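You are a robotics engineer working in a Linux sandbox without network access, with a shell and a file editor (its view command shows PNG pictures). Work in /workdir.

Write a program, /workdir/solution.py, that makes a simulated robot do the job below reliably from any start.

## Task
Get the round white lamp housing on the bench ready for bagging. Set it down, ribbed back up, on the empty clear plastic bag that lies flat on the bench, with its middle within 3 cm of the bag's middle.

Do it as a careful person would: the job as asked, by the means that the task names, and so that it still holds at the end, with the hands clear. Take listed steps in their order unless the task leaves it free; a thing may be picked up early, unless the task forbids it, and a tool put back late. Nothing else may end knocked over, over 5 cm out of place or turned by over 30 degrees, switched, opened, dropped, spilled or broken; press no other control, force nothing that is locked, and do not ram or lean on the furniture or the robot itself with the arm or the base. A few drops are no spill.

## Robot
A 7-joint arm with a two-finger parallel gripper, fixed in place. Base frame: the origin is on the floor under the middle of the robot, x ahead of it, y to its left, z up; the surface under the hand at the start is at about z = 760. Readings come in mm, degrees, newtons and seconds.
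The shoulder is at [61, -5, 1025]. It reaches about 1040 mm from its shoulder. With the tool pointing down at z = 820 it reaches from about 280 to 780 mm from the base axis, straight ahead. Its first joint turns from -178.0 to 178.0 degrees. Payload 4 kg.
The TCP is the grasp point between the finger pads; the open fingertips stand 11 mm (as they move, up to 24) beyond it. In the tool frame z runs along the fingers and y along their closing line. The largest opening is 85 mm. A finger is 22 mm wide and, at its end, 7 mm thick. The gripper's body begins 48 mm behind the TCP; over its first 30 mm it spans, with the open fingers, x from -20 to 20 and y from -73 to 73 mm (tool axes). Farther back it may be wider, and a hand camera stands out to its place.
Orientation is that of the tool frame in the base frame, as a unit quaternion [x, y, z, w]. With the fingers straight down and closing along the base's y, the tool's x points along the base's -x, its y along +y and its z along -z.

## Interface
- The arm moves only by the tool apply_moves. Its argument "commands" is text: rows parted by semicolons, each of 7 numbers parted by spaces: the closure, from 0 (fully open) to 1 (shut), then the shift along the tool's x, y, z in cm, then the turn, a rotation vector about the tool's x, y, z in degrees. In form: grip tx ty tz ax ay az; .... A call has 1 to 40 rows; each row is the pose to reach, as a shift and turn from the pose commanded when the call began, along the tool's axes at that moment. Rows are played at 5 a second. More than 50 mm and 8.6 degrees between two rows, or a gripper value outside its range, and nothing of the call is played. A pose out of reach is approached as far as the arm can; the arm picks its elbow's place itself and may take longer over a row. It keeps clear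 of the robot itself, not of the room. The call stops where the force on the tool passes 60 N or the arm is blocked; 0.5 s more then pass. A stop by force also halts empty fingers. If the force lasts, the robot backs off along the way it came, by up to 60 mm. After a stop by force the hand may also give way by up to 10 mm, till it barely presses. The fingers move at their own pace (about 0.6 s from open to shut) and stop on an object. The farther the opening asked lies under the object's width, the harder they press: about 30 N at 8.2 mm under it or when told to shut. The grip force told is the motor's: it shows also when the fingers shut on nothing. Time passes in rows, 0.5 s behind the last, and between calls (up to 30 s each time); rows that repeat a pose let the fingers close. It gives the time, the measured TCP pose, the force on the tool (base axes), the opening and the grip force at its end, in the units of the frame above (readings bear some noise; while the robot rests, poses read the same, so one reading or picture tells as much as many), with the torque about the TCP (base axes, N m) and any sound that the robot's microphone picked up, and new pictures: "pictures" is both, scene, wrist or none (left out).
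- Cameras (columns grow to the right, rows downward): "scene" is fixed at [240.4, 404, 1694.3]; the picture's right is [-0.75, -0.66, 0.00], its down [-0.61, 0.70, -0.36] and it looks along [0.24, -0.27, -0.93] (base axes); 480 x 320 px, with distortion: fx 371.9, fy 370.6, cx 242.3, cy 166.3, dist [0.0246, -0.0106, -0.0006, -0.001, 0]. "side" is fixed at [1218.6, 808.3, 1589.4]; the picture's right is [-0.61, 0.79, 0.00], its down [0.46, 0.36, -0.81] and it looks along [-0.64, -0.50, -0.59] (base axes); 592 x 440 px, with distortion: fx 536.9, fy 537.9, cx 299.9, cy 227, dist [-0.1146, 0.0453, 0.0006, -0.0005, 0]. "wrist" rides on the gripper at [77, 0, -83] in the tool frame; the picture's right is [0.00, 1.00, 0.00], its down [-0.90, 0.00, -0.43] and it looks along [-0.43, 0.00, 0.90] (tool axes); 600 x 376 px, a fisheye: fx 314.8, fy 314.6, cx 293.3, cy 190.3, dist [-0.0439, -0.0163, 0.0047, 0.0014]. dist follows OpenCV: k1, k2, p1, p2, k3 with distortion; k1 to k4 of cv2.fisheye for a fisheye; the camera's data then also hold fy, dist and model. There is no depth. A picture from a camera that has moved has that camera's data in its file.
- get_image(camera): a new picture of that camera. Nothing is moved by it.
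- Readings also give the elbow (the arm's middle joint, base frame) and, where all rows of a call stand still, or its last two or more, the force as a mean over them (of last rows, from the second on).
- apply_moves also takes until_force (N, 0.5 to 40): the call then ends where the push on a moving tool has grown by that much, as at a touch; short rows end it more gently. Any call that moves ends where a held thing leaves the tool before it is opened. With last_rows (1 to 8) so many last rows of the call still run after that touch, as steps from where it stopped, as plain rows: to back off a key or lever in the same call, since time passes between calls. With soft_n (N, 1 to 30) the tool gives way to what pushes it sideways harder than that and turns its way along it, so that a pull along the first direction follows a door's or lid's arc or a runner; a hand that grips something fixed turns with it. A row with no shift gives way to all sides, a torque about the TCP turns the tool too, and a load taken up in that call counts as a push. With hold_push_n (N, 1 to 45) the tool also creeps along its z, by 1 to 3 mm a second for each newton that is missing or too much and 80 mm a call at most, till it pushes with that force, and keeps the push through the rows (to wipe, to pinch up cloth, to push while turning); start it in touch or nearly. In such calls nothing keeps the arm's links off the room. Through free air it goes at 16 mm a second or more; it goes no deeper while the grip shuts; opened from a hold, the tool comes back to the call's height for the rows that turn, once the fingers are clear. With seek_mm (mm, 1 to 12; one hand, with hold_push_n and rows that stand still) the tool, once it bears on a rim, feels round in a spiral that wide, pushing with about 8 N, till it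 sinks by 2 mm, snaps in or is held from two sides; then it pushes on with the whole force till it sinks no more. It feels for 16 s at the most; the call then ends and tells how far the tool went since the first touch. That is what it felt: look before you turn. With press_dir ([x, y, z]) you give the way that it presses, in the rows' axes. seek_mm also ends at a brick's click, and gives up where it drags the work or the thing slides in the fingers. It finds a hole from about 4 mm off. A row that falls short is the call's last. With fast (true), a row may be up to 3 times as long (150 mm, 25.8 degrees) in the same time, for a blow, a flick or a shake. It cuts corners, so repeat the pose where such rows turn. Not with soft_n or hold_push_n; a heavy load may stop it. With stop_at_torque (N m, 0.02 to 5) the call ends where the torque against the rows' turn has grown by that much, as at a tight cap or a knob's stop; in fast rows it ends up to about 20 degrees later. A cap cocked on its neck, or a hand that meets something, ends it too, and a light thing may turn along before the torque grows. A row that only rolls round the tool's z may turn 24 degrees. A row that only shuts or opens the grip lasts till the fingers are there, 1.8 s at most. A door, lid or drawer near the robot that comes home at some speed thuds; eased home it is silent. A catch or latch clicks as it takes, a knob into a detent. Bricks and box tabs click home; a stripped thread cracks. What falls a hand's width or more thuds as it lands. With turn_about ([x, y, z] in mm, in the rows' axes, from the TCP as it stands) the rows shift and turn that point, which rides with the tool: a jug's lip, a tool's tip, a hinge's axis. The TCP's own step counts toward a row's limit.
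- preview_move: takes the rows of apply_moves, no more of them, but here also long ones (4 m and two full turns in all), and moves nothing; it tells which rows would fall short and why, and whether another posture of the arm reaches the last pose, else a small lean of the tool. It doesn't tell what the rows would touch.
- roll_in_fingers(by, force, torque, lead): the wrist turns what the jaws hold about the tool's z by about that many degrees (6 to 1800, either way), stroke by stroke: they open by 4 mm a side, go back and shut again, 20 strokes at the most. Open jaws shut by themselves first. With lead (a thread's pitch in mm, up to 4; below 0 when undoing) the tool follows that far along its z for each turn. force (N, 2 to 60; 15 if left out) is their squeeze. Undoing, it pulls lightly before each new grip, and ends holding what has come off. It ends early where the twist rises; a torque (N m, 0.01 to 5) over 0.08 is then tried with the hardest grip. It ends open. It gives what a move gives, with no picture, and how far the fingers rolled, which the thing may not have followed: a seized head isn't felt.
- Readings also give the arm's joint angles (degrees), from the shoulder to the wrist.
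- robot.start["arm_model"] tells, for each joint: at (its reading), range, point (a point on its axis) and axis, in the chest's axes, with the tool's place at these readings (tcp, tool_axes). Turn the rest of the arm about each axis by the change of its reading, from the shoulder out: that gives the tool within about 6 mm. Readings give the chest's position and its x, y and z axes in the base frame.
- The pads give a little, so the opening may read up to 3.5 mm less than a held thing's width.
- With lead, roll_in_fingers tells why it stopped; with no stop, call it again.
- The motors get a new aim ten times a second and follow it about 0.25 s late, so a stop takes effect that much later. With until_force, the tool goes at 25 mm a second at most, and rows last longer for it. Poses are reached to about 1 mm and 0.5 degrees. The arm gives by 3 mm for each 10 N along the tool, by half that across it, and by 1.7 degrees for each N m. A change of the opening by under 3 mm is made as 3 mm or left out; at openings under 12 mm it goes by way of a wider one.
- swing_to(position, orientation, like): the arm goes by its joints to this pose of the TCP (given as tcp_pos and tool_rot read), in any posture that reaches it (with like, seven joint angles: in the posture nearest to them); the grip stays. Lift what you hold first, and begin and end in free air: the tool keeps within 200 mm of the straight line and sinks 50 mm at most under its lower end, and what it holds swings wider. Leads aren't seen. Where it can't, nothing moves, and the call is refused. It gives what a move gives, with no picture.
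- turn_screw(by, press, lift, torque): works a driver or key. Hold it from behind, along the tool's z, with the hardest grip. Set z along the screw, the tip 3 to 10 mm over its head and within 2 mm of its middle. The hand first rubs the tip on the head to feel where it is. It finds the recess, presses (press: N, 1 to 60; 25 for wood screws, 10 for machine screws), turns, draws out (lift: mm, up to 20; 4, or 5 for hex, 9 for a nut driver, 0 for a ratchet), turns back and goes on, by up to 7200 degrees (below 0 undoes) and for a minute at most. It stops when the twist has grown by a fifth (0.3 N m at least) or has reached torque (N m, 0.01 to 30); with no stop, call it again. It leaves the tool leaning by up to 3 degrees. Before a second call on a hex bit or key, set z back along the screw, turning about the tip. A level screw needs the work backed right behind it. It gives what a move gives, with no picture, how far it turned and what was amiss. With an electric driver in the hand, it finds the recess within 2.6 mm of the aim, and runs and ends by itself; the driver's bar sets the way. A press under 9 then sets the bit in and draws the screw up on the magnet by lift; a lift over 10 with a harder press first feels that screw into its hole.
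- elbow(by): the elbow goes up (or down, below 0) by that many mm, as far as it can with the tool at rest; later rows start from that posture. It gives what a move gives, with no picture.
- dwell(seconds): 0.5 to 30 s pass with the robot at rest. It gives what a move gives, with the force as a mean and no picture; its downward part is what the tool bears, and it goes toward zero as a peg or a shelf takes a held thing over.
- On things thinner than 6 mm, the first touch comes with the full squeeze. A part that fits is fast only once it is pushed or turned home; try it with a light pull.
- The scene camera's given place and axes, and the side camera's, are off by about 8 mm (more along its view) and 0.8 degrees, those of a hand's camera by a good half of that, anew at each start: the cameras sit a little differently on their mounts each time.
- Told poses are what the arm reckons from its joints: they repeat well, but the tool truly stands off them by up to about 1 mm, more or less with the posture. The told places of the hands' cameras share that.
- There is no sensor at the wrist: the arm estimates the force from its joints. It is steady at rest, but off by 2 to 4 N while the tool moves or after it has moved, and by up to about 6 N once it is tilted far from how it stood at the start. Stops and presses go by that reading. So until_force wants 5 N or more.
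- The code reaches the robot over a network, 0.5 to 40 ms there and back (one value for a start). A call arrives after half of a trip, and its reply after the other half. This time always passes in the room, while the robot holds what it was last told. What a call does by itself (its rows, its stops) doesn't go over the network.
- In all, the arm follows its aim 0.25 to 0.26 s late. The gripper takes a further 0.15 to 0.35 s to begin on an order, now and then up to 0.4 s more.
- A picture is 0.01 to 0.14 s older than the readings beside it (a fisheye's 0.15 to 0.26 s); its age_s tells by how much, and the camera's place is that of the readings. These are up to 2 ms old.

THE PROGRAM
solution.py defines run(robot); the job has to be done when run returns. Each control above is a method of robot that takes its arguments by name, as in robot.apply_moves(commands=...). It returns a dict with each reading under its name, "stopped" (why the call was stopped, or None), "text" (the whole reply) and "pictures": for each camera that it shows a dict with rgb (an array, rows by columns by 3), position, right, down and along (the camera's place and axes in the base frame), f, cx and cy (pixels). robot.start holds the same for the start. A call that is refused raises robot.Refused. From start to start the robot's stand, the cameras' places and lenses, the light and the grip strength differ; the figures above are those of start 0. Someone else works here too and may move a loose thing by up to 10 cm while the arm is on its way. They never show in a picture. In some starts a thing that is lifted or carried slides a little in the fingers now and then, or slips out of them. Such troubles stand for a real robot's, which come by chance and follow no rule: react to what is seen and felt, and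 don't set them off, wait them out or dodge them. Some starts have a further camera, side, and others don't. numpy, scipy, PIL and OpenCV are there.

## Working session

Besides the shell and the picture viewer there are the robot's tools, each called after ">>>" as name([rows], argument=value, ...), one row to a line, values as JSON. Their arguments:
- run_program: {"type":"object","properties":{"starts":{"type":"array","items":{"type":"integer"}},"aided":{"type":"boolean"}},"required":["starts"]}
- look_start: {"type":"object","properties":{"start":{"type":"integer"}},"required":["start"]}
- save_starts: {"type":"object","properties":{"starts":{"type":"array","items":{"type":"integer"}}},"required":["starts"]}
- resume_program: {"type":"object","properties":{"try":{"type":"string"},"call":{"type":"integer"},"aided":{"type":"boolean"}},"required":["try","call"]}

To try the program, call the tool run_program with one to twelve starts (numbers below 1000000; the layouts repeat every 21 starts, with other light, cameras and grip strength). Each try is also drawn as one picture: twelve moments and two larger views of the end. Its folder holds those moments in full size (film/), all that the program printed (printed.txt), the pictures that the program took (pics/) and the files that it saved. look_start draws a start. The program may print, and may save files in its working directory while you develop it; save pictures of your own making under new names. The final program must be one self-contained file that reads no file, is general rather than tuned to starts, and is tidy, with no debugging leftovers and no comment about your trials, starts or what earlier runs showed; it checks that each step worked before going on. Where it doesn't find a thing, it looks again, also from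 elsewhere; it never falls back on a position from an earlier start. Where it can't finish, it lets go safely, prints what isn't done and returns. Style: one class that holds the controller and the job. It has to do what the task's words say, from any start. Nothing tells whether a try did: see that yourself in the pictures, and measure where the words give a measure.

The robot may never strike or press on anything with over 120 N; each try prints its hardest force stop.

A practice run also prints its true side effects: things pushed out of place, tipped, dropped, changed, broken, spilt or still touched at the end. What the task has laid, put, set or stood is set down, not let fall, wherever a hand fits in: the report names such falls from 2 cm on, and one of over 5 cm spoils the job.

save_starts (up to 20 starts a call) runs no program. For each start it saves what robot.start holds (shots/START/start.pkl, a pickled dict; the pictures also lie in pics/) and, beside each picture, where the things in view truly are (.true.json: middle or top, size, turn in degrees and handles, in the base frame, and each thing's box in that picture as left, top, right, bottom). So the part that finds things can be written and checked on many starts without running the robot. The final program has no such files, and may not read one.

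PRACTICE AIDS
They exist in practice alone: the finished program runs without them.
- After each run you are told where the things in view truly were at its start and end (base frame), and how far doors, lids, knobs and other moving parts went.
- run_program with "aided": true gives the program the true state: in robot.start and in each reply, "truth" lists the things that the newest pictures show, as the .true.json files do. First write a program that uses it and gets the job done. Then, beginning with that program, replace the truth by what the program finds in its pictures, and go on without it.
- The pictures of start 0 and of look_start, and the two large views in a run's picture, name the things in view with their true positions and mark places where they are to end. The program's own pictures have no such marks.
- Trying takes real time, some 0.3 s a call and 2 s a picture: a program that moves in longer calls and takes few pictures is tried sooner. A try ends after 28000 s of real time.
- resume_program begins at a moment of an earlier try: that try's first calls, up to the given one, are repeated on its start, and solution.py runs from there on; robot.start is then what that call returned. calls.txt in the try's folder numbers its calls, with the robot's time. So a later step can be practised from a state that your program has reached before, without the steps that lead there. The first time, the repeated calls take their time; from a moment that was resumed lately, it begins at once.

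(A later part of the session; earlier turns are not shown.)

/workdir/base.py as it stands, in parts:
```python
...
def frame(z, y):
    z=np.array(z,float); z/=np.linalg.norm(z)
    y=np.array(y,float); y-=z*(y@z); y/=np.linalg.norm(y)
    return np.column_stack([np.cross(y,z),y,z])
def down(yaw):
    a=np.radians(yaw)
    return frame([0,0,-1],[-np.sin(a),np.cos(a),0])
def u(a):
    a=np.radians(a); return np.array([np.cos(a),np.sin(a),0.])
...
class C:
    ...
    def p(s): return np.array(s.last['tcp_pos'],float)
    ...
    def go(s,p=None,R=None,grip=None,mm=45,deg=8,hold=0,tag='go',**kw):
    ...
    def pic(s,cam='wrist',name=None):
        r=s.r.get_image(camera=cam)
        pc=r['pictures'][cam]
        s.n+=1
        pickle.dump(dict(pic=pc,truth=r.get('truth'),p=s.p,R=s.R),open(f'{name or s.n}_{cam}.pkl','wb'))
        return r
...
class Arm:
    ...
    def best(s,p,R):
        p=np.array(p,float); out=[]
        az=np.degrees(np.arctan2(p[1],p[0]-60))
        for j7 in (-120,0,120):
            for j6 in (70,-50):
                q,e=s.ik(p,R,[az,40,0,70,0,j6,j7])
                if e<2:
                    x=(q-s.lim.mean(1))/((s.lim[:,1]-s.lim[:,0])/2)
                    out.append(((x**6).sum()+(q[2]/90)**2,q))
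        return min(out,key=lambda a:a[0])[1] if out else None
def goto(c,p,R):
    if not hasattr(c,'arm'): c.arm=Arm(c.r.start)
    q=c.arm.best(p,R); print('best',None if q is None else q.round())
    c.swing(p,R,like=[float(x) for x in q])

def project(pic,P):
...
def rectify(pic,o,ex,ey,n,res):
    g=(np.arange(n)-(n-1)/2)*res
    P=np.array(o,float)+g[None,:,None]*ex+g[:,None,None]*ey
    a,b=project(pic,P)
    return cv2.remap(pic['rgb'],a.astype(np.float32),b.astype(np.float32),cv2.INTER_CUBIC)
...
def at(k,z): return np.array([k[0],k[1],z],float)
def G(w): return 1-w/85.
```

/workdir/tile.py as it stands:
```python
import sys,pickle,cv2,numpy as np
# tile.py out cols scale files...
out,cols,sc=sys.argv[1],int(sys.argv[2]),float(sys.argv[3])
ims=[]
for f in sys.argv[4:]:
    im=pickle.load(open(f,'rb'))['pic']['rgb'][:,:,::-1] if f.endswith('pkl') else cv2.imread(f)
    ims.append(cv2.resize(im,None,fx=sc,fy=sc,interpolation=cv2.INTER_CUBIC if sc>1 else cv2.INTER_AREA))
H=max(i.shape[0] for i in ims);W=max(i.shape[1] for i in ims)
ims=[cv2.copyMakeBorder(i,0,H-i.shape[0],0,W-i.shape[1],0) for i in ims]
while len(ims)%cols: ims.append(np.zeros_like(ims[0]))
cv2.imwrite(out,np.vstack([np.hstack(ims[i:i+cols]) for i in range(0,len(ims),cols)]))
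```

```bash
cd /workdir; cat $(ls -d runs/* | tail -1)/printed.txt | cut -c1-200
```

```text
best [ 47.  55.   2.  49.  -1.  76. -86.]
swing t 4.3 p [509.3, 470.7, 880.2] F [-0.5, -0.3, -2.0] T [0.04, -0.04, 0.0] w 85.2 0.0 J [47.1, 55.3, 2.0, 48.4, -1.4, 76.4, -85.7] stop None []
TEST 86 None 60 None
   H before [568.0, 422.0, 781.0] 140.0 tilt 1 [760.0, 803.0] r 76.3 t 0.4 z 880.2 w 85.2 0.0 F [-0.5, -0.3, -2.0] [0.04, -0.04, 0.0] [-0.0, -0.0]
   H touch [568.0, 422.0, 781.0] 140.0 tilt 0 [761.0, 801.0] r 86.6 t -0.5 z 784.0 w 60.5 0.3 F [-0.4, -0.3, -2.0] [0.06, 0.06, 0.18] [-0.0, -0.0]
   H grip [570.0, 423.0, 781.0] 141.0 tilt 0 [761.0, 801.0] r 87.2 t 0.9 z 789.5 w 13.7 29.7 F [0.2, -0.4, -0.2] [0.0, 0.1, 0.02] [0.0, -0.0]
   H lift [570.0, 422.0, 793.0] 141.0 tilt 1 [771.0, 814.0] r 87.2 t 0.2 z 802.3 w 13.7 29.8 F [-1.5, 1.1, -4.9] [-0.28, 0.0, 0.01] [-0.0, -0.0]
   H shake [571.0, 423.0, 798.0] 141.0 tilt 1 [776.0, 820.0] r 87.2 t -0.6 z 807.1 w 13.7 29.7 F [-2.2, -0.1, -4.1] [-0.02, -0.16, 0.03] [-0.0, -0.0]
TEST 82 None 60 None
   H before [570.0, 421.0, 781.0] 141.0 tilt 1 [760.0, 802.0] r 88.4 t -0.3 z 859.4 w 54.7 0.0 F [-0.8, 0.1, -4.1] [-0.25, -0.04, -0.15] [-0.0, -0.0]
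   H touch [569.0, 421.0, 781.0] 141.0 tilt 0 [761.0, 801.0] r 81.2 t -0.9 z 783.9 w 60.7 0.2 F [0.5, 0.7, -0.3] [-0.09, 0.15, -0.03] [-0.0, -0.0]
   H grip [574.0, 419.0, 781.0] 141.0 tilt 0 [761.0, 801.0] r 86.4 t 0.6 z 789.4 w 13.7 30.3 F [-2.6, 0.4, -1.3] [-0.04, -0.41, -0.02] [0.4, -0.0]
   H lift [573.0, 418.0, 794.0] 141.0 tilt 0 [773.0, 815.0] r 86.3 t 0.0 z 802.8 w 13.7 30.0 F [-2.0, 0.2, -5.6] [-0.07, -0.27, -0.11] [0.3, -0.0]
   H shake [575.0, 420.0, 798.0] 141.0 tilt 1 [776.0, 819.0] r 86.1 t 0.5 z 806.7 w 13.7 29.6 F [-2.4, -0.2, -4.1] [0.16, -0.21, -0.06] [0.2, -0.0]
TEST 78 None 60 None
   H before [572.0, 417.0, 781.0] 141.0 tilt 1 [760.0, 802.0] r 86.4 t -1.8 z 858.9 w 54.7 0.1 F [0.3, 0.6, -5.9] [-0.14, -0.04, -0.1] [-0.0, -0.0]
   H touch [573.0, 417.0, 781.0] 141.0 tilt 0 [761.0, 801.0] r 79.2 t -0.3 z 783.9 w 60.0 0.1 F [-0.3, 1.5, -0.7] [-0.31, 0.04, 0.16] [-0.0, -0.0]
   H grip [579.0, 411.0, 781.0] 141.0 tilt 0 [761.0, 801.0] r 86.2 t -0.5 z 789.4 w 13.7 29.8 F [0.0, -2.3, -1.4] [0.28, -0.2, 0.18] [0.1, -0.0]
   H lift [577.0, 412.0, 793.0] 141.0 tilt 1 [772.0, 815.0] r 85.7 t -0.3 z 802.5 w 13.7 30.0 F [-1.0, 1.2, -5.1] [-0.23, -0.08, -0.07] [0.0, -0.0]
   H shake [579.0, 413.0, 799.0] 141.0 tilt 1 [778.0, 821.0] r 86.0 t -0.9 z 809.0 w 13.7 30.4 F [0.4, 1.6, -3.1] [-0.35, -0.04, -0.08] [-0.0, -0.0]
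TEST 74 None 60 None
   H before [576.0, 410.0, 781.0] 141.0 tilt 1 [760.0, 802.0] r 85.8 t -1.7 z 859.8 w 55.7 0.0 F [0.3, 1.7, -3.2] [-0.35, 0.25, 0.01] [-0.0, -0.0]
   H touch [580.0, 408.0, 781.0] 141.0 tilt 1 [760.0, 802.0] r 78.4 t 0.6 z 789.9 w 60.5 0.1 F [-2.0, 0.8, -2.3] [-0.11, -0.16, 0.04] [-0.0, -0.0]
   H grip [583.0, 405.0, 781.0] 141.0 tilt 0 [761.0, 801.0] r 82.7 t 0.2 z 794.7 w 36.0 30.1 F [-0.3, 2.2, -0.5] [-0.53, 0.03, 0.07] [-0.0, -0.0]
   H lift [582.0, 404.0, 796.0] 141.0 tilt 0 [775.0, 817.0] r 82.8 t -0.6 z 809.0 w 36.0 30.0 F [0.6, 1.1, -6.2] [-0.09, 0.13, -0.04] [-0.0, -0.0]
   H shake [584.0, 405.0, 801.0] 141.0 tilt 1 [780.0, 823.0] r 83.1 t -0.6 z 814.7 w 36.0 29.7 F [-1.3, 0.5, -2.6] [-0.24, 0.01, 0.03] [-0.0, -0.0]
TEST 70 None 60 None
   H before [581.0, 403.0, 781.0] 141.0 tilt 1 [760.0, 802.0] r 82.6 t -1.9 z 859.3 w 54.7 0.1 F [-0.2, 0.3, -3.4] [-0.31, 0.0, 0.24] [-0.0, -0.0]
   H touch [581.0, 403.0, 781.0] 141.0 tilt 0 [760.0, 802.0] r 70.1 t -0.5 z 812.6 w 60.0 0.4 F [-1.9, 0.0, -0.1] [-0.2, 0.06, -0.1] [-0.0, -0.0]
   H grip [586.0, 400.0, 781.0] 141.0 tilt 0 [760.0, 802.0] r 75.8 t 0.4 z 817.6 w 36.0 29.8 F [-2.6, -0.2, 1.3] [0.01, -0.06, -0.31] [-0.0, -0.0]
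   H lift [585.0, 398.0, 794.0] 141.0 tilt 1 [773.0, 815.0] r 75.7 t -0.7 z 831.1 w 36.0 30.3 F [0.0, 0.3, -5.2] [-0.09, 0.14, -0.15] [-0.0, -0.0]
   H shake [585.0, 399.0, 789.0] 141.0 tilt 6 [759.0, 818.0] r 74.5 t -0.0 z 832.6 w 36.0 29.4 F [-2.0, 0.2, -3.9] [-0.23, -0.18, -0.04] [-0.0, -0.0]
TEST 86 74 60 None
   H before [585.0, 399.0, 781.0] 141.0 tilt 1 [760.0, 802.0] r 75.6 t -0.1 z 859.5 w 55.2 0.0 F [0.2, 1.4, -2.0] [-0.23, 0.21, 0.1] [-0.0, -0.0]
   H touch [585.0, 399.0, 781.0] 141.0 tilt 0 [761.0, 801.0] r 86.0 t -0.1 z 783.9 w 60.5 0.3 F [0.1, -1.4, -1.3] [-0.02, 0.16, 0.08] [-0.0, -0.0]
   H pushed [589.0, 397.0, 781.0] 141.0 tilt 1 [760.0, 802.0] r 78.6 t 0.1 z 788.2 w 60.5 0.1 F [-2.5, 0.4, -0.9] [-0.24, -0.03, -0.05] [-0.0, -0.0]
   H grip [595.0, 393.0, 781.0] 141.0 tilt 0 [761.0, 801.0] r 85.3 t 0.1 z 789.4 w 13.7 30.1 F [-0.2, 2.5, -0.8] [-0.32, 0.0, -0.04] [0.1, -0.0]
   H lift [593.0, 391.0, 794.0] 141.0 tilt 0 [774.0, 815.0] r 85.4 t -0.2 z 802.9 w 13.7 30.1 F [-0.1, 0.3, -7.6] [-0.08, 0.23, 0.01] [-0.0, -0.0]
   H shake [595.0, 393.0, 801.0] 141.0 tilt 1 [780.0, 822.0] r 85.4 t -0.2 z 809.8 w 13.7 29.3 F [-0.8, -0.1, -1.4] [0.05, -0.05, 0.02] [-0.0, -0.0]
TEST 86 74 44 None
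   H before [593.0, 390.0, 781.0] 141.0 tilt 1 [760.0, 802.0] r 85.8 t -1.8 z 859.1 w 55.2 0.1 F [0.5, -0.5, -4.7] [-0.06, 0.12, -0.12] [-0.0, -0.0]
   H touch [593.0, 390.0, 781.0] 141.0 tilt 1 [760.0, 802.0] r 85.9 t -0.4 z 787.3 w 44.4 0.2 F [-1.0, -0.8, -1.0] [0.1, -0.02, 0.05] [-0.0, -0.0]
   H pushed [599.0, 385.0, 781.0] 141.0 tilt 1 [760.0, 802.0] r 82.3 t 0.4 z 791.1 w 44.4 0.6 F [-1.8, 2.4, -3.3] [-0.34, -0.21, -0.14] [-0.0, -0.0]
   H grip [602.0, 383.0, 781.0] 141.0 tilt 1 [760.0, 802.0] r 85.7 t 0.4 z 791.2 w 13.7 30.1 F [-1.6, -0.2, -1.2] [-0.27, -0.25, -0.09] [0.0, -0.0]
   H lift [601.0, 382.0, 795.0] 141.0 tilt 1 [773.0, 817.0] r 85.6 t -1.0 z 806.1 w 13.7 30.5 F [-1.1, 0.7, -6.0] [-0.19, 0.14, -0.14] [-0.0, -0.0]
   H shake [604.0, 383.0, 800.0] 141.0 tilt 1 [779.0, 822.0] r 86.1 t -0.9 z 812.0 w 13.7 29.8 F [-0.1, -0.6, -1.4] [0.06, -0.05, 0.09] [-0.0, -0.0]
TEST 80 None 50 812
   H before [601.0, 382.0, 781.0] 141.0 tilt 1 [760.0, 802.0] r 85.9 t -1.2 z 859.8 w 55.2 0.1 F [0.2, 0.4, -3.8] [-0.09, 0.13, -0.07] [-0.0, -0.0]
   H touch [601.0, 382.0, 781.0] 141.0 tilt 1 [760.0, 802.0] r 79.9 t -0.4 z 811.7 w 50.4 0.1 F [-1.3, 1.3, -0.5] [-0.32, -0.13, 0.12] [-0.0, -0.0]
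   H grip [601.0, 382.0, 781.0] 141.0 tilt 0 [760.0, 802.0] r 80.7 t -0.3 z 812.9 w 36.0 29.5 F [-0.5, -1.2, 1.3] [0.15, -0.08, 0.11] [-0.0, -0.0]
   H lift [600.0, 383.0, 788.0] 141.0 tilt 6 [759.0, 817.0] r 78.1 t -0.6 z 826.9 w 36.0 29.9 F [-0.8, -0.2, -4.3] [-0.06, 0.2, 0.03] [-0.0, -0.0]
   H shake [601.0, 382.0, 789.0] 141.0 tilt 6 [760.0, 818.0] r 79.3 t -0.2 z 828.0 w 36.0 29.4 F [0.2, 0.5, -3.2] [-0.27, 0.09, 0.24] [-0.0, -0.0]
TEST 76 None 50 812
   H before [601.0, 381.0, 781.0] 141.0 tilt 1 [760.0, 802.0] r 80.4 t -0.6 z 860.1 w 55.7 0.0 F [-2.0, -0.3, -3.7] [-0.21, -0.1, -0.09] [-0.0, -0.0]
   H touch [601.0, 381.0, 781.0] 141.0 tilt 1 [760.0, 802.0] r 76.3 t -0.1 z 812.2 w 50.4 0.0 F [-1.9, -1.6, -3.2] [0.26, -0.1, 0.0] [-0.0, -0.0]
   H grip [602.0, 380.0, 781.0] 141.0 tilt 1 [760.0, 802.0] r 77.9 t -0.6 z 812.7 w 36.0 29.6 F [-1.2, -1.3, 0.0] [0.11, -0.05, 0.01] [-0.0, -0.0]
   H lift [601.0, 381.0, 788.0] 142.0 tilt 6 [759.0, 818.0] r 76.2 t -1.1 z 826.7 w 36.0 29.4 F [-0.7, 0.5, -4.5] [-0.12, 0.16, -0.01] [-0.0, -0.0]
   H shake [602.0, 381.0, 790.0] 142.0 tilt 7 [760.0, 820.0] r 77.1 t -0.8 z 829.5 w 36.0 29.9 F [-1.4, 0.7, -3.7] [-0.2, -0.22, -0.06] [-0.0, -0.0]
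```

```bash
cd /workdir; python3 - <<'E'
s=open('base.py').read()
s=s.replace("for j6 in (70,-50):","for j6 in (70,):")
open('base.py','w').write(s)
E
cat > exp.py <<'E'
S={}
def upd(c,tag,cam='wrist'):
    t=c.pic(cam,name='%02d%s'%(c.n,tag))['truth']
    for x in t: S[x['name']]=x
    h=S['downlight housing']; d=c.p-np.array(h['centre'])
    print(tag,'t',c.last['clock'],'H',h['centre'],h['yaw'],'tilt',h['tilt'],h['foot_top_z'][0],'r %.1f t %.1f'%(d@u(h['yaw']),d@u(h['yaw']+90)),'B',S['polybag']['centre'][:2],'z',c.p[2],'w',c.last['gripper_width'],c.last['finger_force'],'Fz',c.last['force'][2],c.last['stopped'] and c.last['stopped'][:70])
    return np.array(h['centre']),h['yaw'],np.array(S['polybag']['centre'])
def lean(yaw,a):
    a=np.radians(a)
    return frame(u(yaw)*np.sin(a)-Z*np.cos(a),u(yaw+90))
def run(robot):
    c=C(robot); c.log=lambda t:None
    for x in robot.start['truth']: S[x['name']]=x
    b=np.array(S['polybag']['centre'])
    goto(c,at(b+[10,0,0],1050),down(180)); h,yaw,b=upd(c,'bag')
    c.go(at(b+[0,60,0],1030),down(140)); h,yaw,b=upd(c,'bag')
    upd(c,'scene','scene')
    for i in range(3):
        c.go(at(h+u(yaw)*15,880),down(yaw)); h2,yaw,b=upd(c,'view')
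        if np.linalg.norm(h2-h)<3: break
        h=h2
    R=lean(yaw,12)
    c.go(at(h+u(yaw)*76,850),R,grip=G(56),hold=2); h,yaw,b=upd(c,'pre')
    R=lean(yaw,12)
    c.go(at(h+u(yaw)*76,835),R)
    c.go(at(h+u(yaw)*76.5,795),R,mm=4,until_force=6); upd(c,'down')
    c.go(grip=1,hold=4); h,yaw,b=upd(c,'grip')
    z0=c.p[2]
    c.go(at(c.p,z0+16),R,mm=5,hold=2); h,yaw,b=upd(c,'lift')
    upd(c,'scene','scene')
    off=c.p-h; p0=c.p
    for f in (.25,.5,.75,1):
        c.go(at(p0+(b+off-p0)*f,z0+16),R,mm=20); h,yaw,b=upd(c,'carry')
    upd(c,'scene','scene')
    c.go(at(c.p,z0-6),R,mm=3,until_force=6); upd(c,'set')
    c.go(grip=G(56),hold=4)
    c.go(at(c.p,880),R); upd(c,'up')
    c.go(at(b+[10,0,0],1050),down(180)); upd(c,'end')
    c.go(at(b+[0,60,0],1030),down(140)); upd(c,'end')
E
cat base.py exp.py > solution.py
```

```text
(no output)
```

>>> run_program(starts=[1,2,3], aided=true)

```text
start 1: the program ran to its end; ended at 35 s after 35 calls; force stops 0; side effects: none; picture: runs/008_start1/film.png
truly, at the start (base frame, mm): downlight housing middle [618.0, 422.0, 781.0], turned 140.0 degrees; polybag middle [500.0, 44.0, 760.0]
truly, at the end (base frame, mm): downlight housing middle [500.0, 49.0, 780.0], turned 144.0 degrees; polybag middle [498.0, 37.0, 760.0]; spring clip middle [436.0, 96.0, 783.0], turned to -0.0 degrees (shut 0.0, open 145.0); spring clip middle [564.0, 2.0, 783.0], turned to -0.0 degrees (shut 0.0, open 145.0)
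truly, parts that move: spring clip turns from 0 (shut) to 145 (open) degrees: -0 at the start, -0 to -0 on the way, -0 at the end; spring clip turns from 0 (shut) to 145 (open) degrees: -0 at the start, -0 to -0 on the way, -0 at the end; spring clip turns from 0 (shut) to 145 (open) degrees: -0 at the start, -0 to -0 on the way, -0 at the end; spring clip turns from 0 (shut) to 145 (open) degrees: -0 at the start, -0 to -0 on the way, -0 at the end; spring clip turns from 0 (shut) to 145 (open) degrees: -0 at the start, -0 to -0 on the way, -0 at the end; spring clip turns from 0 (shut) to 145 (open) degrees: -0 at the start, -0 to -0 on the way, -0 at the end; spring clip turns from 0 (shut) to 145 (open) degrees: -0 at the start, -0 to -0 on the way, -0 at the end; spring clip turns from 0 (shut) to 145 (open) degrees: -0 at the start, -0 to -0 on the way, -0 at the end
best [ 5. 20. -0. 81. -0. 79. -5.]
bag t 8.3 H [618.0, 422.0, 781.0] 140.0 tilt 1 760.0 r -159.9 t 359.1 B [500.0, 44.0] z 1049.8 w 85.3 0.0 Fz 0.6 None
bag t 10.1 H [618.0, 422.0, 781.0] 140.0 tilt 1 760.0 r -114.7 t 318.6 B [500.0, 44.0] z 1029.6 w 85.3 0.1 Fz 1.1 None
scene t 10.1 H [618.0, 422.0, 781.0] 140.0 tilt 1 760.0 r -114.7 t 318.6 B [500.0, 44.0] z 1029.6 w 85.3 0.1 Fz 1.1 None
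view t 12.5 H [618.0, 422.0, 781.0] 140.0 tilt 1 760.0 r 14.8 t -0.8 B [500.0, 44.0] z 882.8 w 85.3 0.0 Fz 1.1 None
pre t 13.8 H [618.0, 422.0, 781.0] 140.0 tilt 1 760.0 r 76.7 t 0.2 B [500.0, 44.0] z 850.0 w 56.3 0.0 Fz 0.2 None
down t 17.4 H [618.0, 422.0, 781.0] 140.0 tilt 1 760.0 r 77.5 t 0.4 B [500.0, 44.0] z 794.4 w 56.3 0.1 Fz 1.4 None
grip t 19.3 H [619.0, 421.0, 781.0] 140.0 tilt 0 761.0 r 78.6 t 0.3 B [500.0, 44.0] z 794.2 w 35.7 29.5 Fz 1.8 None
lift t 21.0 H [620.0, 421.0, 797.0] 140.0 tilt 0 777.0 r 79.2 t 1.1 B [500.0, 44.0] z 810.6 w 35.7 29.9 Fz -2.8 None
scene t 21.0 H [620.0, 421.0, 797.0] 140.0 tilt 0 777.0 r 79.2 t 1.1 B [500.0, 44.0] z 810.6 w 35.7 29.9 Fz -2.8 None
carry t 22.7 H [592.0, 335.0, 781.0] 146.0 tilt 0 761.0 r 75.2 t 0.7 B [500.0, 44.0] z 811.0 w 36.5 29.1 Fz 2.9 None
carry t 24.2 H [561.0, 241.0, 781.0] 145.0 tilt 0 761.0 r 75.0 t 0.8 B [500.0, 44.0] z 810.8 w 36.5 29.6 Fz 5.1 None
carry t 25.7 H [531.0, 146.0, 781.0] 145.0 tilt 0 760.0 r 75.5 t 1.1 B [500.0, 44.0] z 810.8 w 36.5 30.4 Fz 3.8 None
carry t 27.4 H [499.0, 48.0, 780.0] 144.0 tilt 0 760.0 r 75.6 t -0.1 B [498.0, 37.0] z 808.8 w 36.0 29.6 Fz 2.0 None
scene t 27.4 H [500.0, 48.0, 781.0] 144.0 tilt 0 760.0 r 76.4 t 0.5 B [498.0, 37.0] z 808.8 w 36.0 29.6 Fz 2.0 None
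set t 28.3 H [500.0, 49.0, 780.0] 144.0 tilt 0 760.0 r 75.5 t -0.0 B [498.0, 37.0] z 808.6 w 36.0 29.9 Fz 1.0 stopped in row 2: the force on the tool changed by as much as was aske
up t 31.2 H [500.0, 49.0, 780.0] 144.0 tilt 0 760.0 r 75.4 t 0.0 B [498.0, 37.0] z 880.5 w 56.3 0.0 Fz -0.4 None
end t 32.9 H [500.0, 49.0, 780.0] 144.0 tilt 0 760.0 r -14.1 t 5.2 B [498.0, 37.0] z 1050.0 w 56.3 0.1 Fz -1.4 None
end t 34.7 H [500.0, 49.0, 780.0] 144.0 tilt 0 760.0 r 29.9 t -38.0 B [498.0, 37.0] z 1029.4 w 56.3 0.1 Fz -0.3 None

start 2: the program ran to its end; ended at 37 s after 35 calls; force stops 0; side effects: none; picture: runs/008_start2/film.png
truly, at the start (base frame, mm): downlight housing middle [618.0, 372.0, 781.0], turned 140.0 degrees; polybag middle [500.0, -6.0, 760.0]; spring clip middle [558.0, 423.0, 785.0], turned to -0.0 degrees (shut 0.0, open 145.0); spring clip middle [679.0, 321.0, 783.0], turned to -0.0 degrees (shut 0.0, open 145.0)
truly, at the end (base frame, mm): downlight housing middle [502.0, -6.0, 780.0], turned 140.0 degrees; polybag middle [500.0, -6.0, 760.0]; spring clip middle [441.0, 45.0, 783.0], turned to -0.0 degrees (shut 0.0, open 145.0); spring clip middle [562.0, -57.0, 783.0], turned to -0.0 degrees (shut 0.0, open 145.0)
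truly, parts that move: spring clip turns from 0 (shut) to 145 (open) degrees: -0 at the start, -0 to -0 on the way, -0 at the end; spring clip turns from 0 (shut) to 145 (open) degrees: -0 at the start, -0 to -0 on the way, -0 at the end; spring clip turns from 0 (shut) to 145 (open) degrees: -0 at the start, -0 to -0 on the way, -0 at the end; spring clip turns from 0 (shut) to 145 (open) degrees: -0 at the start, -0 to -0 on the way, -0 at the end; spring clip turns from 0 (shut) to 145 (open) degrees: -0 at the start, -0 to -0 on the way, -0 at the end; spring clip turns from 0 (shut) to 145 (open) degrees: -0 at the start, -0 to -0 on the way, -0 at the end; spring clip turns from 0 (shut) to 145 (open) degrees: -0 at the start, -0 to -0 on the way, -0 at the end; spring clip turns from 0 (shut) to 145 (open) degrees: -0 at the start, -0 to -0 on the way, -0 at the end
best [-1. 20. -0. 82. -0. 79.  1.]
bag t 7.6 H [618.0, 372.0, 781.0] 140.0 tilt 1 760.0 r -160.3 t 358.8 B [500.0, -6.0] z 1050.1 w 85.3 0.3 Fz 3.2 None
bag t 9.3 H [618.0, 372.0, 781.0] 140.0 tilt 1 760.0 r -113.7 t 319.6 B [500.0, -6.0] z 1030.1 w 85.3 0.0 Fz 2.4 None
scene t 9.3 H [618.0, 372.0, 781.0] 140.0 tilt 1 760.0 r -113.7 t 319.6 B [500.0, -6.0] z 1030.1 w 85.3 0.0 Fz 2.4 None
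view t 12.5 H [618.0, 372.0, 781.0] 140.0 tilt 1 760.0 r 14.4 t 0.7 B [500.0, -6.0] z 879.5 w 85.3 0.1 Fz 2.2 None
pre t 14.6 H [618.0, 372.0, 781.0] 140.0 tilt 1 760.0 r 76.9 t -0.1 B [500.0, -6.0] z 849.0 w 55.9 0.1 Fz 3.1 None
down t 18.1 H [618.0, 372.0, 781.0] 140.0 tilt 1 760.0 r 76.5 t -0.2 B [500.0, -6.0] z 795.1 w 55.9 0.0 Fz 3.0 None
grip t 20.1 H [619.0, 371.0, 781.0] 140.0 tilt 1 760.0 r 78.1 t -0.3 B [500.0, -6.0] z 795.4 w 35.6 23.6 Fz 2.8 None
lift t 22.0 H [619.0, 371.0, 796.0] 140.0 tilt 1 775.0 r 78.1 t -0.2 B [500.0, -6.0] z 810.6 w 35.6 24.0 Fz -0.5 None
scene t 22.0 H [619.0, 371.0, 796.0] 140.0 tilt 1 775.0 r 78.1 t -0.2 B [500.0, -6.0] z 810.6 w 35.6 24.0 Fz -0.5 None
carry t 23.6 H [589.0, 277.0, 799.0] 140.0 tilt 0 778.0 r 77.4 t -0.0 B [500.0, -6.0] z 812.8 w 35.6 24.3 Fz -0.5 None
carry t 25.1 H [560.0, 183.0, 797.0] 140.0 tilt 1 776.0 r 78.4 t -0.0 B [500.0, -6.0] z 811.3 w 35.6 24.5 Fz 0.7 None
carry t 26.7 H [530.0, 88.0, 797.0] 140.0 tilt 1 775.0 r 78.3 t 0.2 B [500.0, -6.0] z 811.3 w 35.6 23.7 Fz -0.7 None
carry t 28.2 H [501.0, -6.0, 796.0] 140.0 tilt 1 774.0 r 78.0 t 0.2 B [500.0, -6.0] z 811.1 w 35.6 23.6 Fz 0.3 None
scene t 28.2 H [501.0, -6.0, 796.0] 140.0 tilt 1 774.0 r 78.0 t 0.2 B [500.0, -6.0] z 811.1 w 35.6 23.6 Fz 0.3 None
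set t 30.6 H [501.0, -6.0, 780.0] 140.0 tilt 0 760.0 r 78.0 t -0.1 B [500.0, -6.0] z 793.8 w 35.6 24.0 Fz 2.1 stopped in row 8: the force on the tool changed by as much as was aske
up t 33.7 H [502.0, -6.0, 780.0] 140.0 tilt 0 760.0 r 80.0 t 0.8 B [500.0, -6.0] z 880.5 w 55.9 0.2 Fz 0.2 None
end t 35.4 H [502.0, -6.0, 780.0] 140.0 tilt 0 760.0 r -7.8 t -4.6 B [500.0, -6.0] z 1049.8 w 55.9 0.0 Fz 1.0 None
end t 37.2 H [502.0, -6.0, 780.0] 140.0 tilt 0 760.0 r 40.2 t -44.5 B [500.0, -6.0] z 1030.1 w 55.9 0.0 Fz 2.1 None

start 3: the program ran to its end; ended at 35 s after 35 calls; force stops 0; side effects: none; picture: runs/008_start3/film.png
truly, at the start (base frame, mm): downlight housing middle [568.0, 422.0, 781.0], turned 140.0 degrees; polybag middle [450.0, 44.0, 760.0]; spring clip middle [508.0, 473.0, 785.0], turned to -0.0 degrees (shut 0.0, open 145.0); spring clip middle [629.0, 371.0, 783.0], turned to -0.0 degrees (shut 0.0, open 145.0)
truly, at the end (base frame, mm): downlight housing middle [456.0, 52.0, 780.0], turned 148.0 degrees; polybag middle [450.0, 43.0, 760.0]; spring clip middle [389.0, 94.0, 783.0], turned to -0.0 degrees (shut 0.0, open 145.0); spring clip middle [523.0, 10.0, 783.0], turned to -0.0 degrees (shut 0.0, open 145.0)
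truly, parts that move: spring clip turns from 0 (shut) to 145 (open) degrees: -0 at the start, -0 to -0 on the way, -0 at the end; spring clip turns from 0 (shut) to 145 (open) degrees: -0 at the start, -0 to -0 on the way, -0 at the end; spring clip turns from 0 (shut) to 145 (open) degrees: -0 at the start, -0 to -0 on the way, -0 at the end; spring clip turns from 0 (shut) to 145 (open) degrees: -0 at the start, -0 to -0 on the way, -0 at the end; spring clip turns from 0 (shut) to 145 (open) degrees: -0 at the start, -0 to -0 on the way, -0 at the end; spring clip turns from 0 (shut) to 145 (open) degrees: -0 at the start, -0 to -0 on the way, -0 at the end; spring clip turns from 0 (shut) to 145 (open) degrees: -0 at the start, -0 to -0 on the way, -0 at the end; spring clip turns from 0 (shut) to 145 (open) degrees: -0 at the start, -0 to -0 on the way, -0 at the end
best [ 6. 13. -0. 90. -0. 76. -6.]
bag t 7.9 H [568.0, 422.0, 781.0] 140.0 tilt 1 760.0 r -160.0 t 358.8 B [450.0, 44.0] z 1050.6 w 85.2 0.0 Fz -0.2 None
bag t 9.6 H [568.0, 422.0, 781.0] 140.0 tilt 1 760.0 r -114.8 t 319.6 B [450.0, 44.0] z 1028.9 w 85.2 0.1 Fz 1.2 None
scene t 9.6 H [568.0, 422.0, 781.0] 140.0 tilt 1 760.0 r -114.8 t 319.6 B [450.0, 44.0] z 1028.9 w 85.2 0.1 Fz 1.2 None
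view t 12.0 H [568.0, 422.0, 781.0] 140.0 tilt 1 760.0 r 16.6 t 0.2 B [450.0, 44.0] z 881.0 w 85.2 0.1 Fz 0.5 None
pre t 13.4 H [568.0, 422.0, 781.0] 140.0 tilt 1 760.0 r 76.1 t 0.8 B [450.0, 44.0] z 850.2 w 56.4 0.0 Fz -0.4 None
down t 16.8 H [568.0, 422.0, 781.0] 140.0 tilt 1 760.0 r 76.1 t 0.2 B [450.0, 44.0] z 794.8 w 56.1 0.1 Fz -1.4 None
grip t 18.7 H [569.0, 420.0, 781.0] 140.0 tilt 1 760.0 r 78.6 t -0.9 B [450.0, 44.0] z 795.2 w 35.6 37.8 Fz -1.3 None
lift t 20.4 H [569.0, 421.0, 796.0] 140.0 tilt 1 775.0 r 78.1 t -0.2 B [450.0, 44.0] z 811.2 w 35.6 38.3 Fz -3.5 None
scene t 20.4 H [569.0, 421.0, 796.0] 140.0 tilt 1 775.0 r 78.1 t -0.2 B [450.0, 44.0] z 811.2 w 35.6 38.3 Fz -3.5 None
carry t 22.0 H [544.0, 335.0, 781.0] 148.0 tilt 1 760.0 r 76.5 t -1.1 B [450.0, 44.0] z 811.6 w 36.3 37.9 Fz -0.9 None
carry t 23.6 H [515.0, 241.0, 782.0] 148.0 tilt 0 761.0 r 77.1 t -1.2 B [450.0, 44.0] z 811.7 w 36.3 37.5 Fz 0.8 None
carry t 25.1 H [483.0, 146.0, 782.0] 148.0 tilt 0 761.0 r 77.6 t -2.1 B [450.0, 44.0] z 811.3 w 36.3 37.7 Fz -0.1 None
carry t 26.8 H [455.0, 52.0, 782.0] 148.0 tilt 1 760.0 r 76.7 t -2.5 B [450.0, 43.0] z 811.8 w 36.3 38.1 Fz -2.7 None
scene t 26.8 H [455.0, 52.0, 782.0] 148.0 tilt 1 760.0 r 76.7 t -2.5 B [450.0, 43.0] z 811.8 w 36.3 38.1 Fz -2.7 None
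set t 28.0 H [456.0, 52.0, 780.0] 148.0 tilt 0 760.0 r 77.2 t -2.0 B [450.0, 43.0] z 809.8 w 36.0 37.8 Fz -2.4 stopped in row 3: the force on the tool changed by as much as was aske
up t 30.9 H [456.0, 52.0, 780.0] 148.0 tilt 0 760.0 r 77.4 t -1.8 B [450.0, 43.0] z 880.1 w 56.1 0.1 Fz -2.0 None
end t 32.8 H [456.0, 52.0, 780.0] 148.0 tilt 0 760.0 r -8.6 t 5.9 B [450.0, 43.0] z 1050.4 w 56.1 0.0 Fz -0.3 None
end t 34.6 H [456.0, 52.0, 780.0] 148.0 tilt 0 760.0 r 32.5 t -40.4 B [450.0, 43.0] z 1029.2 w 56.1 0.0 Fz -0.6 None
```

```bash
cd /workdir; ls runs/008_start1; cat > t.py <<'E'
from base import *
import glob
rows=[]
for s in (1,2,3):
    ims=[]
    for f in ('00bag','01bag','16end','17end'):
        d=pickle.load(open(f'runs/008_start{s}/{f}_wrist.pkl','rb'))
        b=[x for x in d['truth'] if x['name']=='polybag'][0]
        im=rectify(d['pic'],b['centre'],np.array([0,1,0.]),np.array([1,0,0.]),400,1.0)
        for c in b['corners']:
            cv2.circle(im,(int(200+c[1]-b['centre'][1]),int(200+c[0]-b['centre'][0])),4,(0,255,0),1)
        ims.append(im)
    rows.append(np.hstack(ims))
cv2.imwrite('pics/a.png',np.vstack(rows)[:,:,::-1])
E
python3 t.py
```

```text
00bag_wrist.pkl
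01bag_wrist.pkl
02scene_scene.pkl
03view_wrist.pkl
04pre_wrist.pkl
05down_wrist.pkl
06grip_wrist.pkl
07lift_wrist.pkl
08scene_scene.pkl
09carry_wrist.pkl
10carry_wrist.pkl
11carry_wrist.pkl
12carry_wrist.pkl
13scene_scene.pkl
14set_wrist.pkl
15up_wrist.pkl
16end_wrist.pkl
17end_wrist.pkl
calls.txt
film
film.png
pics
printed.txt
solution.py
```

View /workdir/pics/a.png

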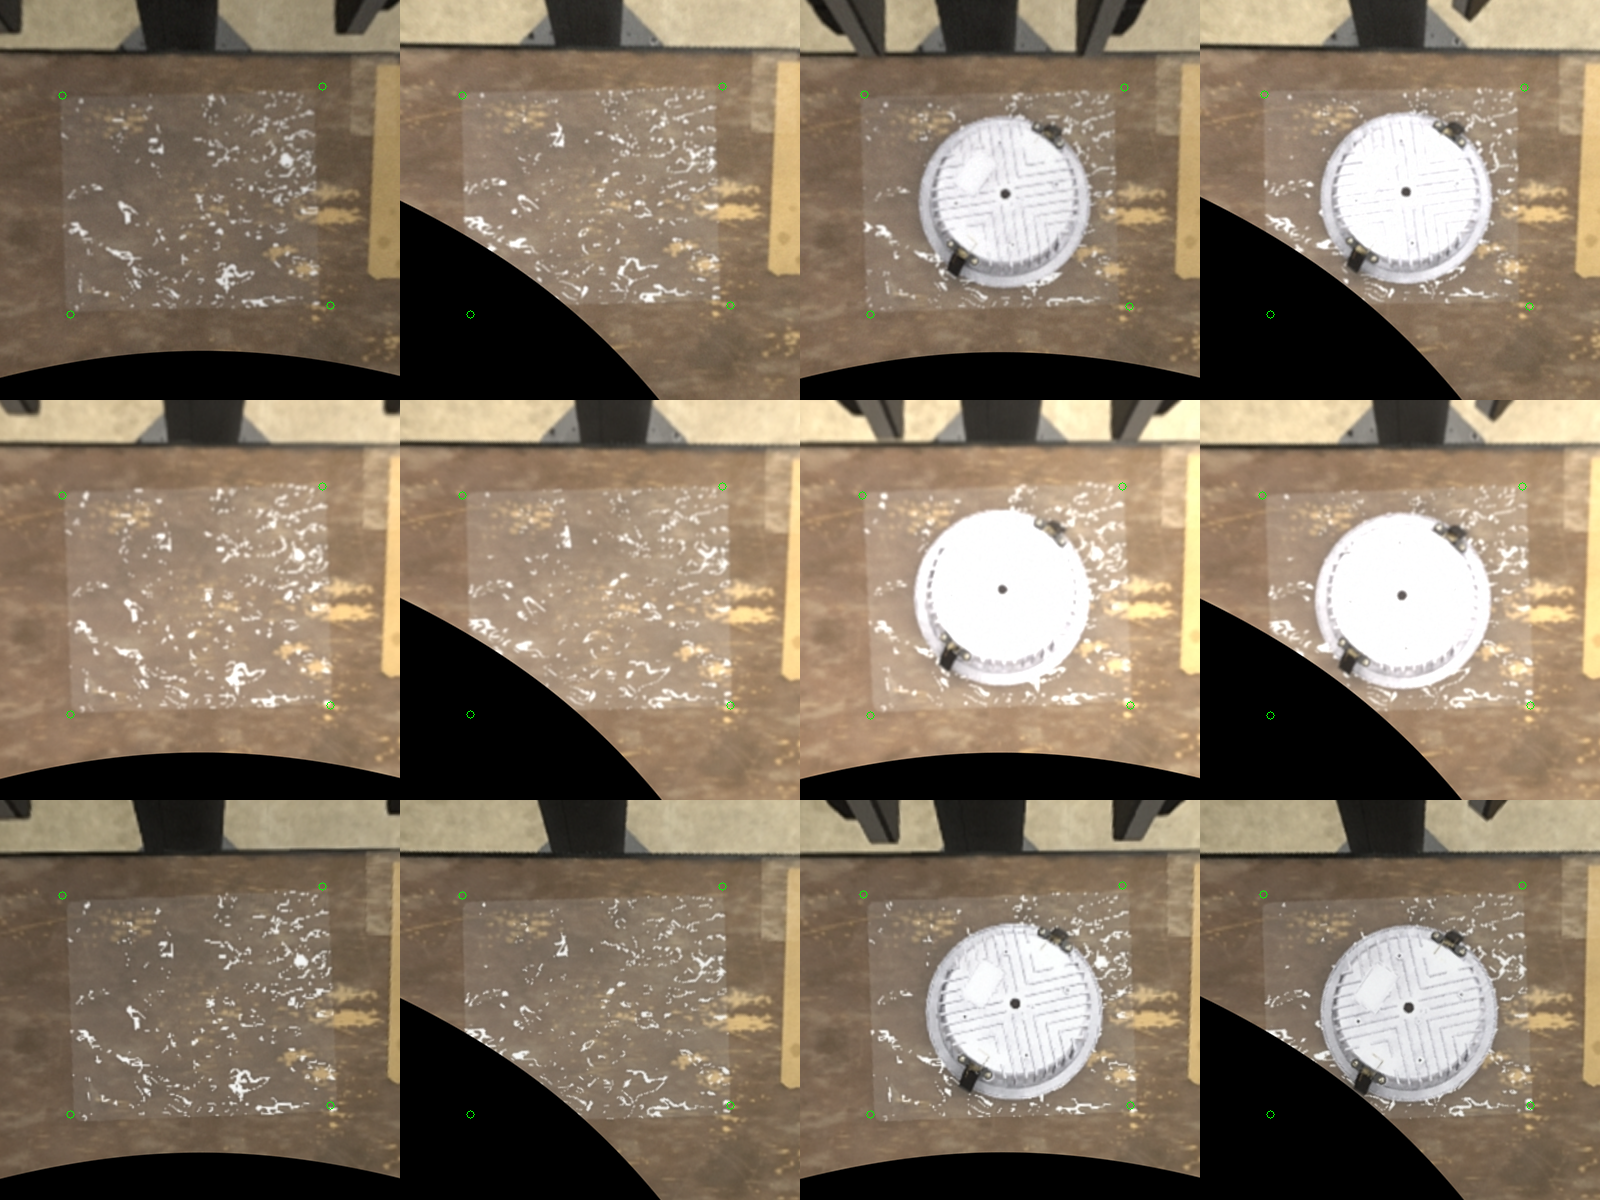

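```bash
cd /workdir/runs; python3 ../tile.py ../pics/a.png 3 0.9 008_start{1,2,3}/03view_wrist.pkl 008_start{1,2,3}/04pre_wrist.pkl 008_start{1,2,3}/07lift_wrist.pkl 008_start{1,2,3}/11carry_wrist.pkl
```

```text
(no output)
```

View /workdir/pics/a.png

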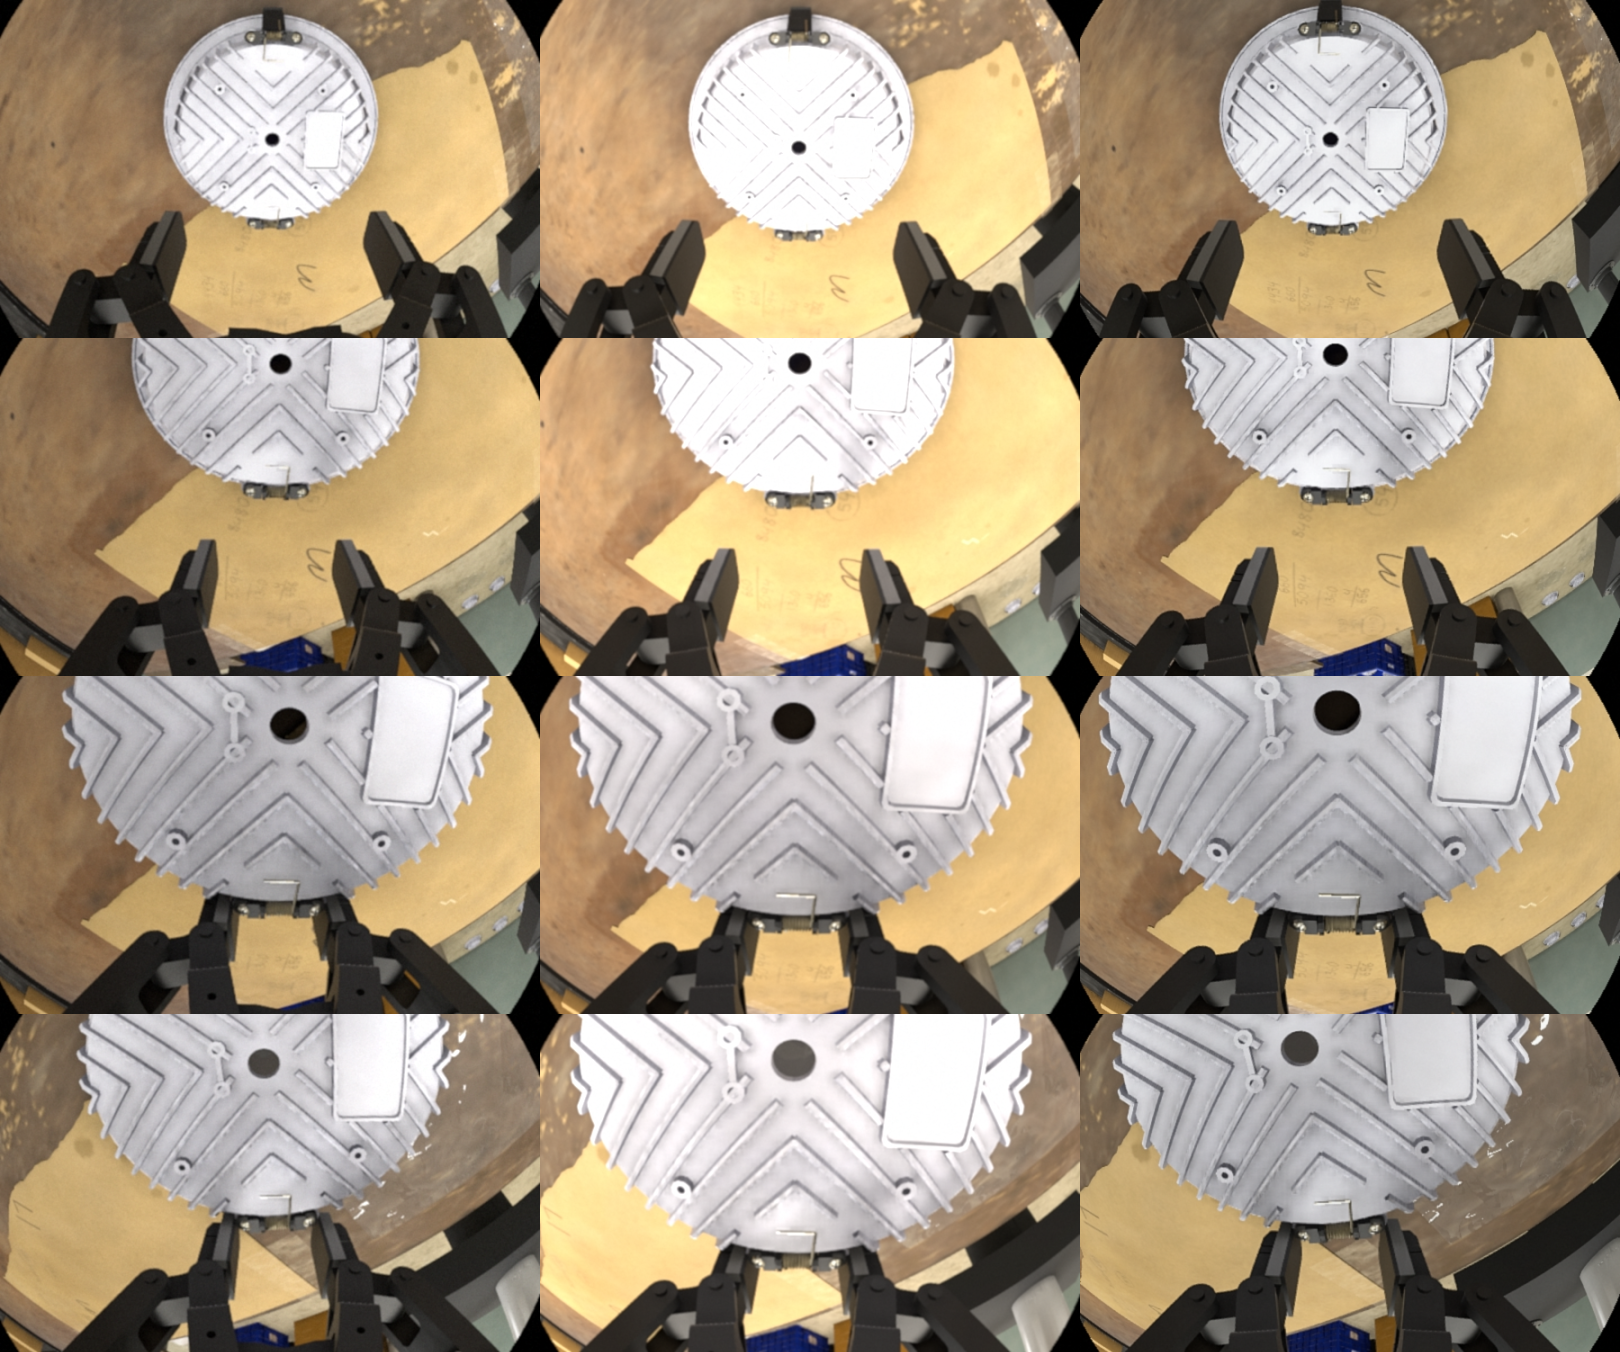

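```bash
cd /workdir; cat > data.py <<'E'
import pickle,json,glob,numpy as np
def starts(rng=range(40)):
    for s in rng:
        d=pickle.load(open(f'shots/{s}/start.pkl','rb'))
        th={}
        for f in glob.glob(f'shots/{s}/pics/*.true.json'):
            for t in json.load(open(f))['things']: th[t['name']]=t
        yield s,d,th
E
cat > t.py <<'E'
from base import *
from data import *
np.set_printoptions(suppress=True,precision=2,linewidth=150)
out={}
for s,d,th in starts():
    h=np.array(th['downlight housing']['centre']); b=np.array(th['polybag']['centre'])
    for cam,p in d['pictures'].items():
        def col(o,n=20):
            im=rectify(p,o,u(0),u(90),n,2.5).reshape(-1,3).astype(float); m=np.median(im,0)
            return np.r_[m,m[2]/max(m[0],1)] if m.sum()>0 else np.full(4,np.nan)
        for k,o in dict(h=at(h,795),bag=b,bench=b+[170,0,0],card=b+[-30,300,0]).items():
            out.setdefault((k,cam),[]).append(col(o))
for k in sorted(out):
    v=np.array(out[k]); print(k,*[np.nanpercentile(v[:,i],[0,10,50,90,100]) for i in (0,2,3)])
# height of the hole from the run pictures
def ray(p,x,y):
    q=cv2.fisheye.undistortPoints(np.array([[[x,y]]],float),np.array([[p['f'],0,p['cx']],[0,p['fy'],p['cy']],[0,0,1]]),p['dist'])[0,0]
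    r=p['along']+q[0]*p['right']+q[1]*p['down']; return r/np.linalg.norm(r)
A=np.zeros((3,3));B=np.zeros(3)
for i in (1,2,4,5,6):
    p=pickle.load(open(f'runs/005_start0/{i}_wrist.pkl','rb'))['pic']
    x,y=project(p,[568.5,421.5,796]); g=p['rgb'].min(2)
    n,lab,stt,cen=cv2.connectedComponentsWithStats((g<90).astype(np.uint8))
    j=min([k for k in range(1,n) if stt[k,4]>20],key=lambda k:np.hypot(*(cen[k]-[x,y])))
    r=ray(p,*cen[j]); M=np.eye(3)-np.outer(r,r); A+=M; B+=M@p['position']
print(np.linalg.solve(A,B))
E
python3 t.py
```

```text
('bag', 'scene') [ 92.  103.8 116.5 128.  166. ] [ 66.    76.9   85.75  95.1  119.  ] [0.64 0.69 0.72 0.76 0.89]
('bag', 'side') [ 98.  105.9 118.  137.1 144. ] [ 72.   75.9  85.  101.3 112. ] [0.63 0.67 0.74 0.78 0.83]
('bag', 'wrist') [ 96.  102.  116.5 133.4 151. ] [ 66.   73.8  85.  100.  110. ] [0.65 0.69 0.73 0.78 0.79]
('bench', 'scene') [ 75.   89.   98.  107.  138.5] [49.  57.  64.  69.  89.5] [0.58 0.62 0.65 0.68 0.74]
('bench', 'side') [ 78.   87.   99.  114.6 180. ] [ 49.   54.9  63.   77.  149. ] [0.59 0.6  0.65 0.69 0.83]
('bench', 'wrist') [ 22.   27.9  88.  105.1 123.5] [18.  24.9 54.5 71.1 84. ] [0.58 0.62 0.69 0.9  1.  ]
('card', 'scene') [128.   151.9  175.25 197.4  255.  ] [ 81.   83.8  94.5 111.2 214. ] [0.49 0.52 0.55 0.6  0.92]
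('card', 'side') [141.  150.9 180.  192.3 222. ] [ 73.   82.8  98.  112.3 136. ] [0.47 0.52 0.55 0.58 0.64]
('card', 'wrist') [143.   151.55 174.   196.3  231.  ] [ 77.   85.5  96.5 112.  123. ] [0.5  0.53 0.56 0.58 0.61]
('h', 'scene') [163.  195.9 218.  236.1 255. ] [169.  203.6 217.5 235.6 255. ] [0.91 0.97 1.01 1.06 1.2 ]
('h', 'side') [171.  198.3 217.  232.8 254. ] [174.5 198.9 218.  247.2 255. ] [0.9  0.96 1.01 1.05 1.15]
('h', 'wrist') [176.  185.9 202.  232.6 255. ] [176.   189.8  208.25 239.95 255.  ] [0.95 0.99 1.03 1.07 1.1 ]
[568.07 422.68 795.85]
```

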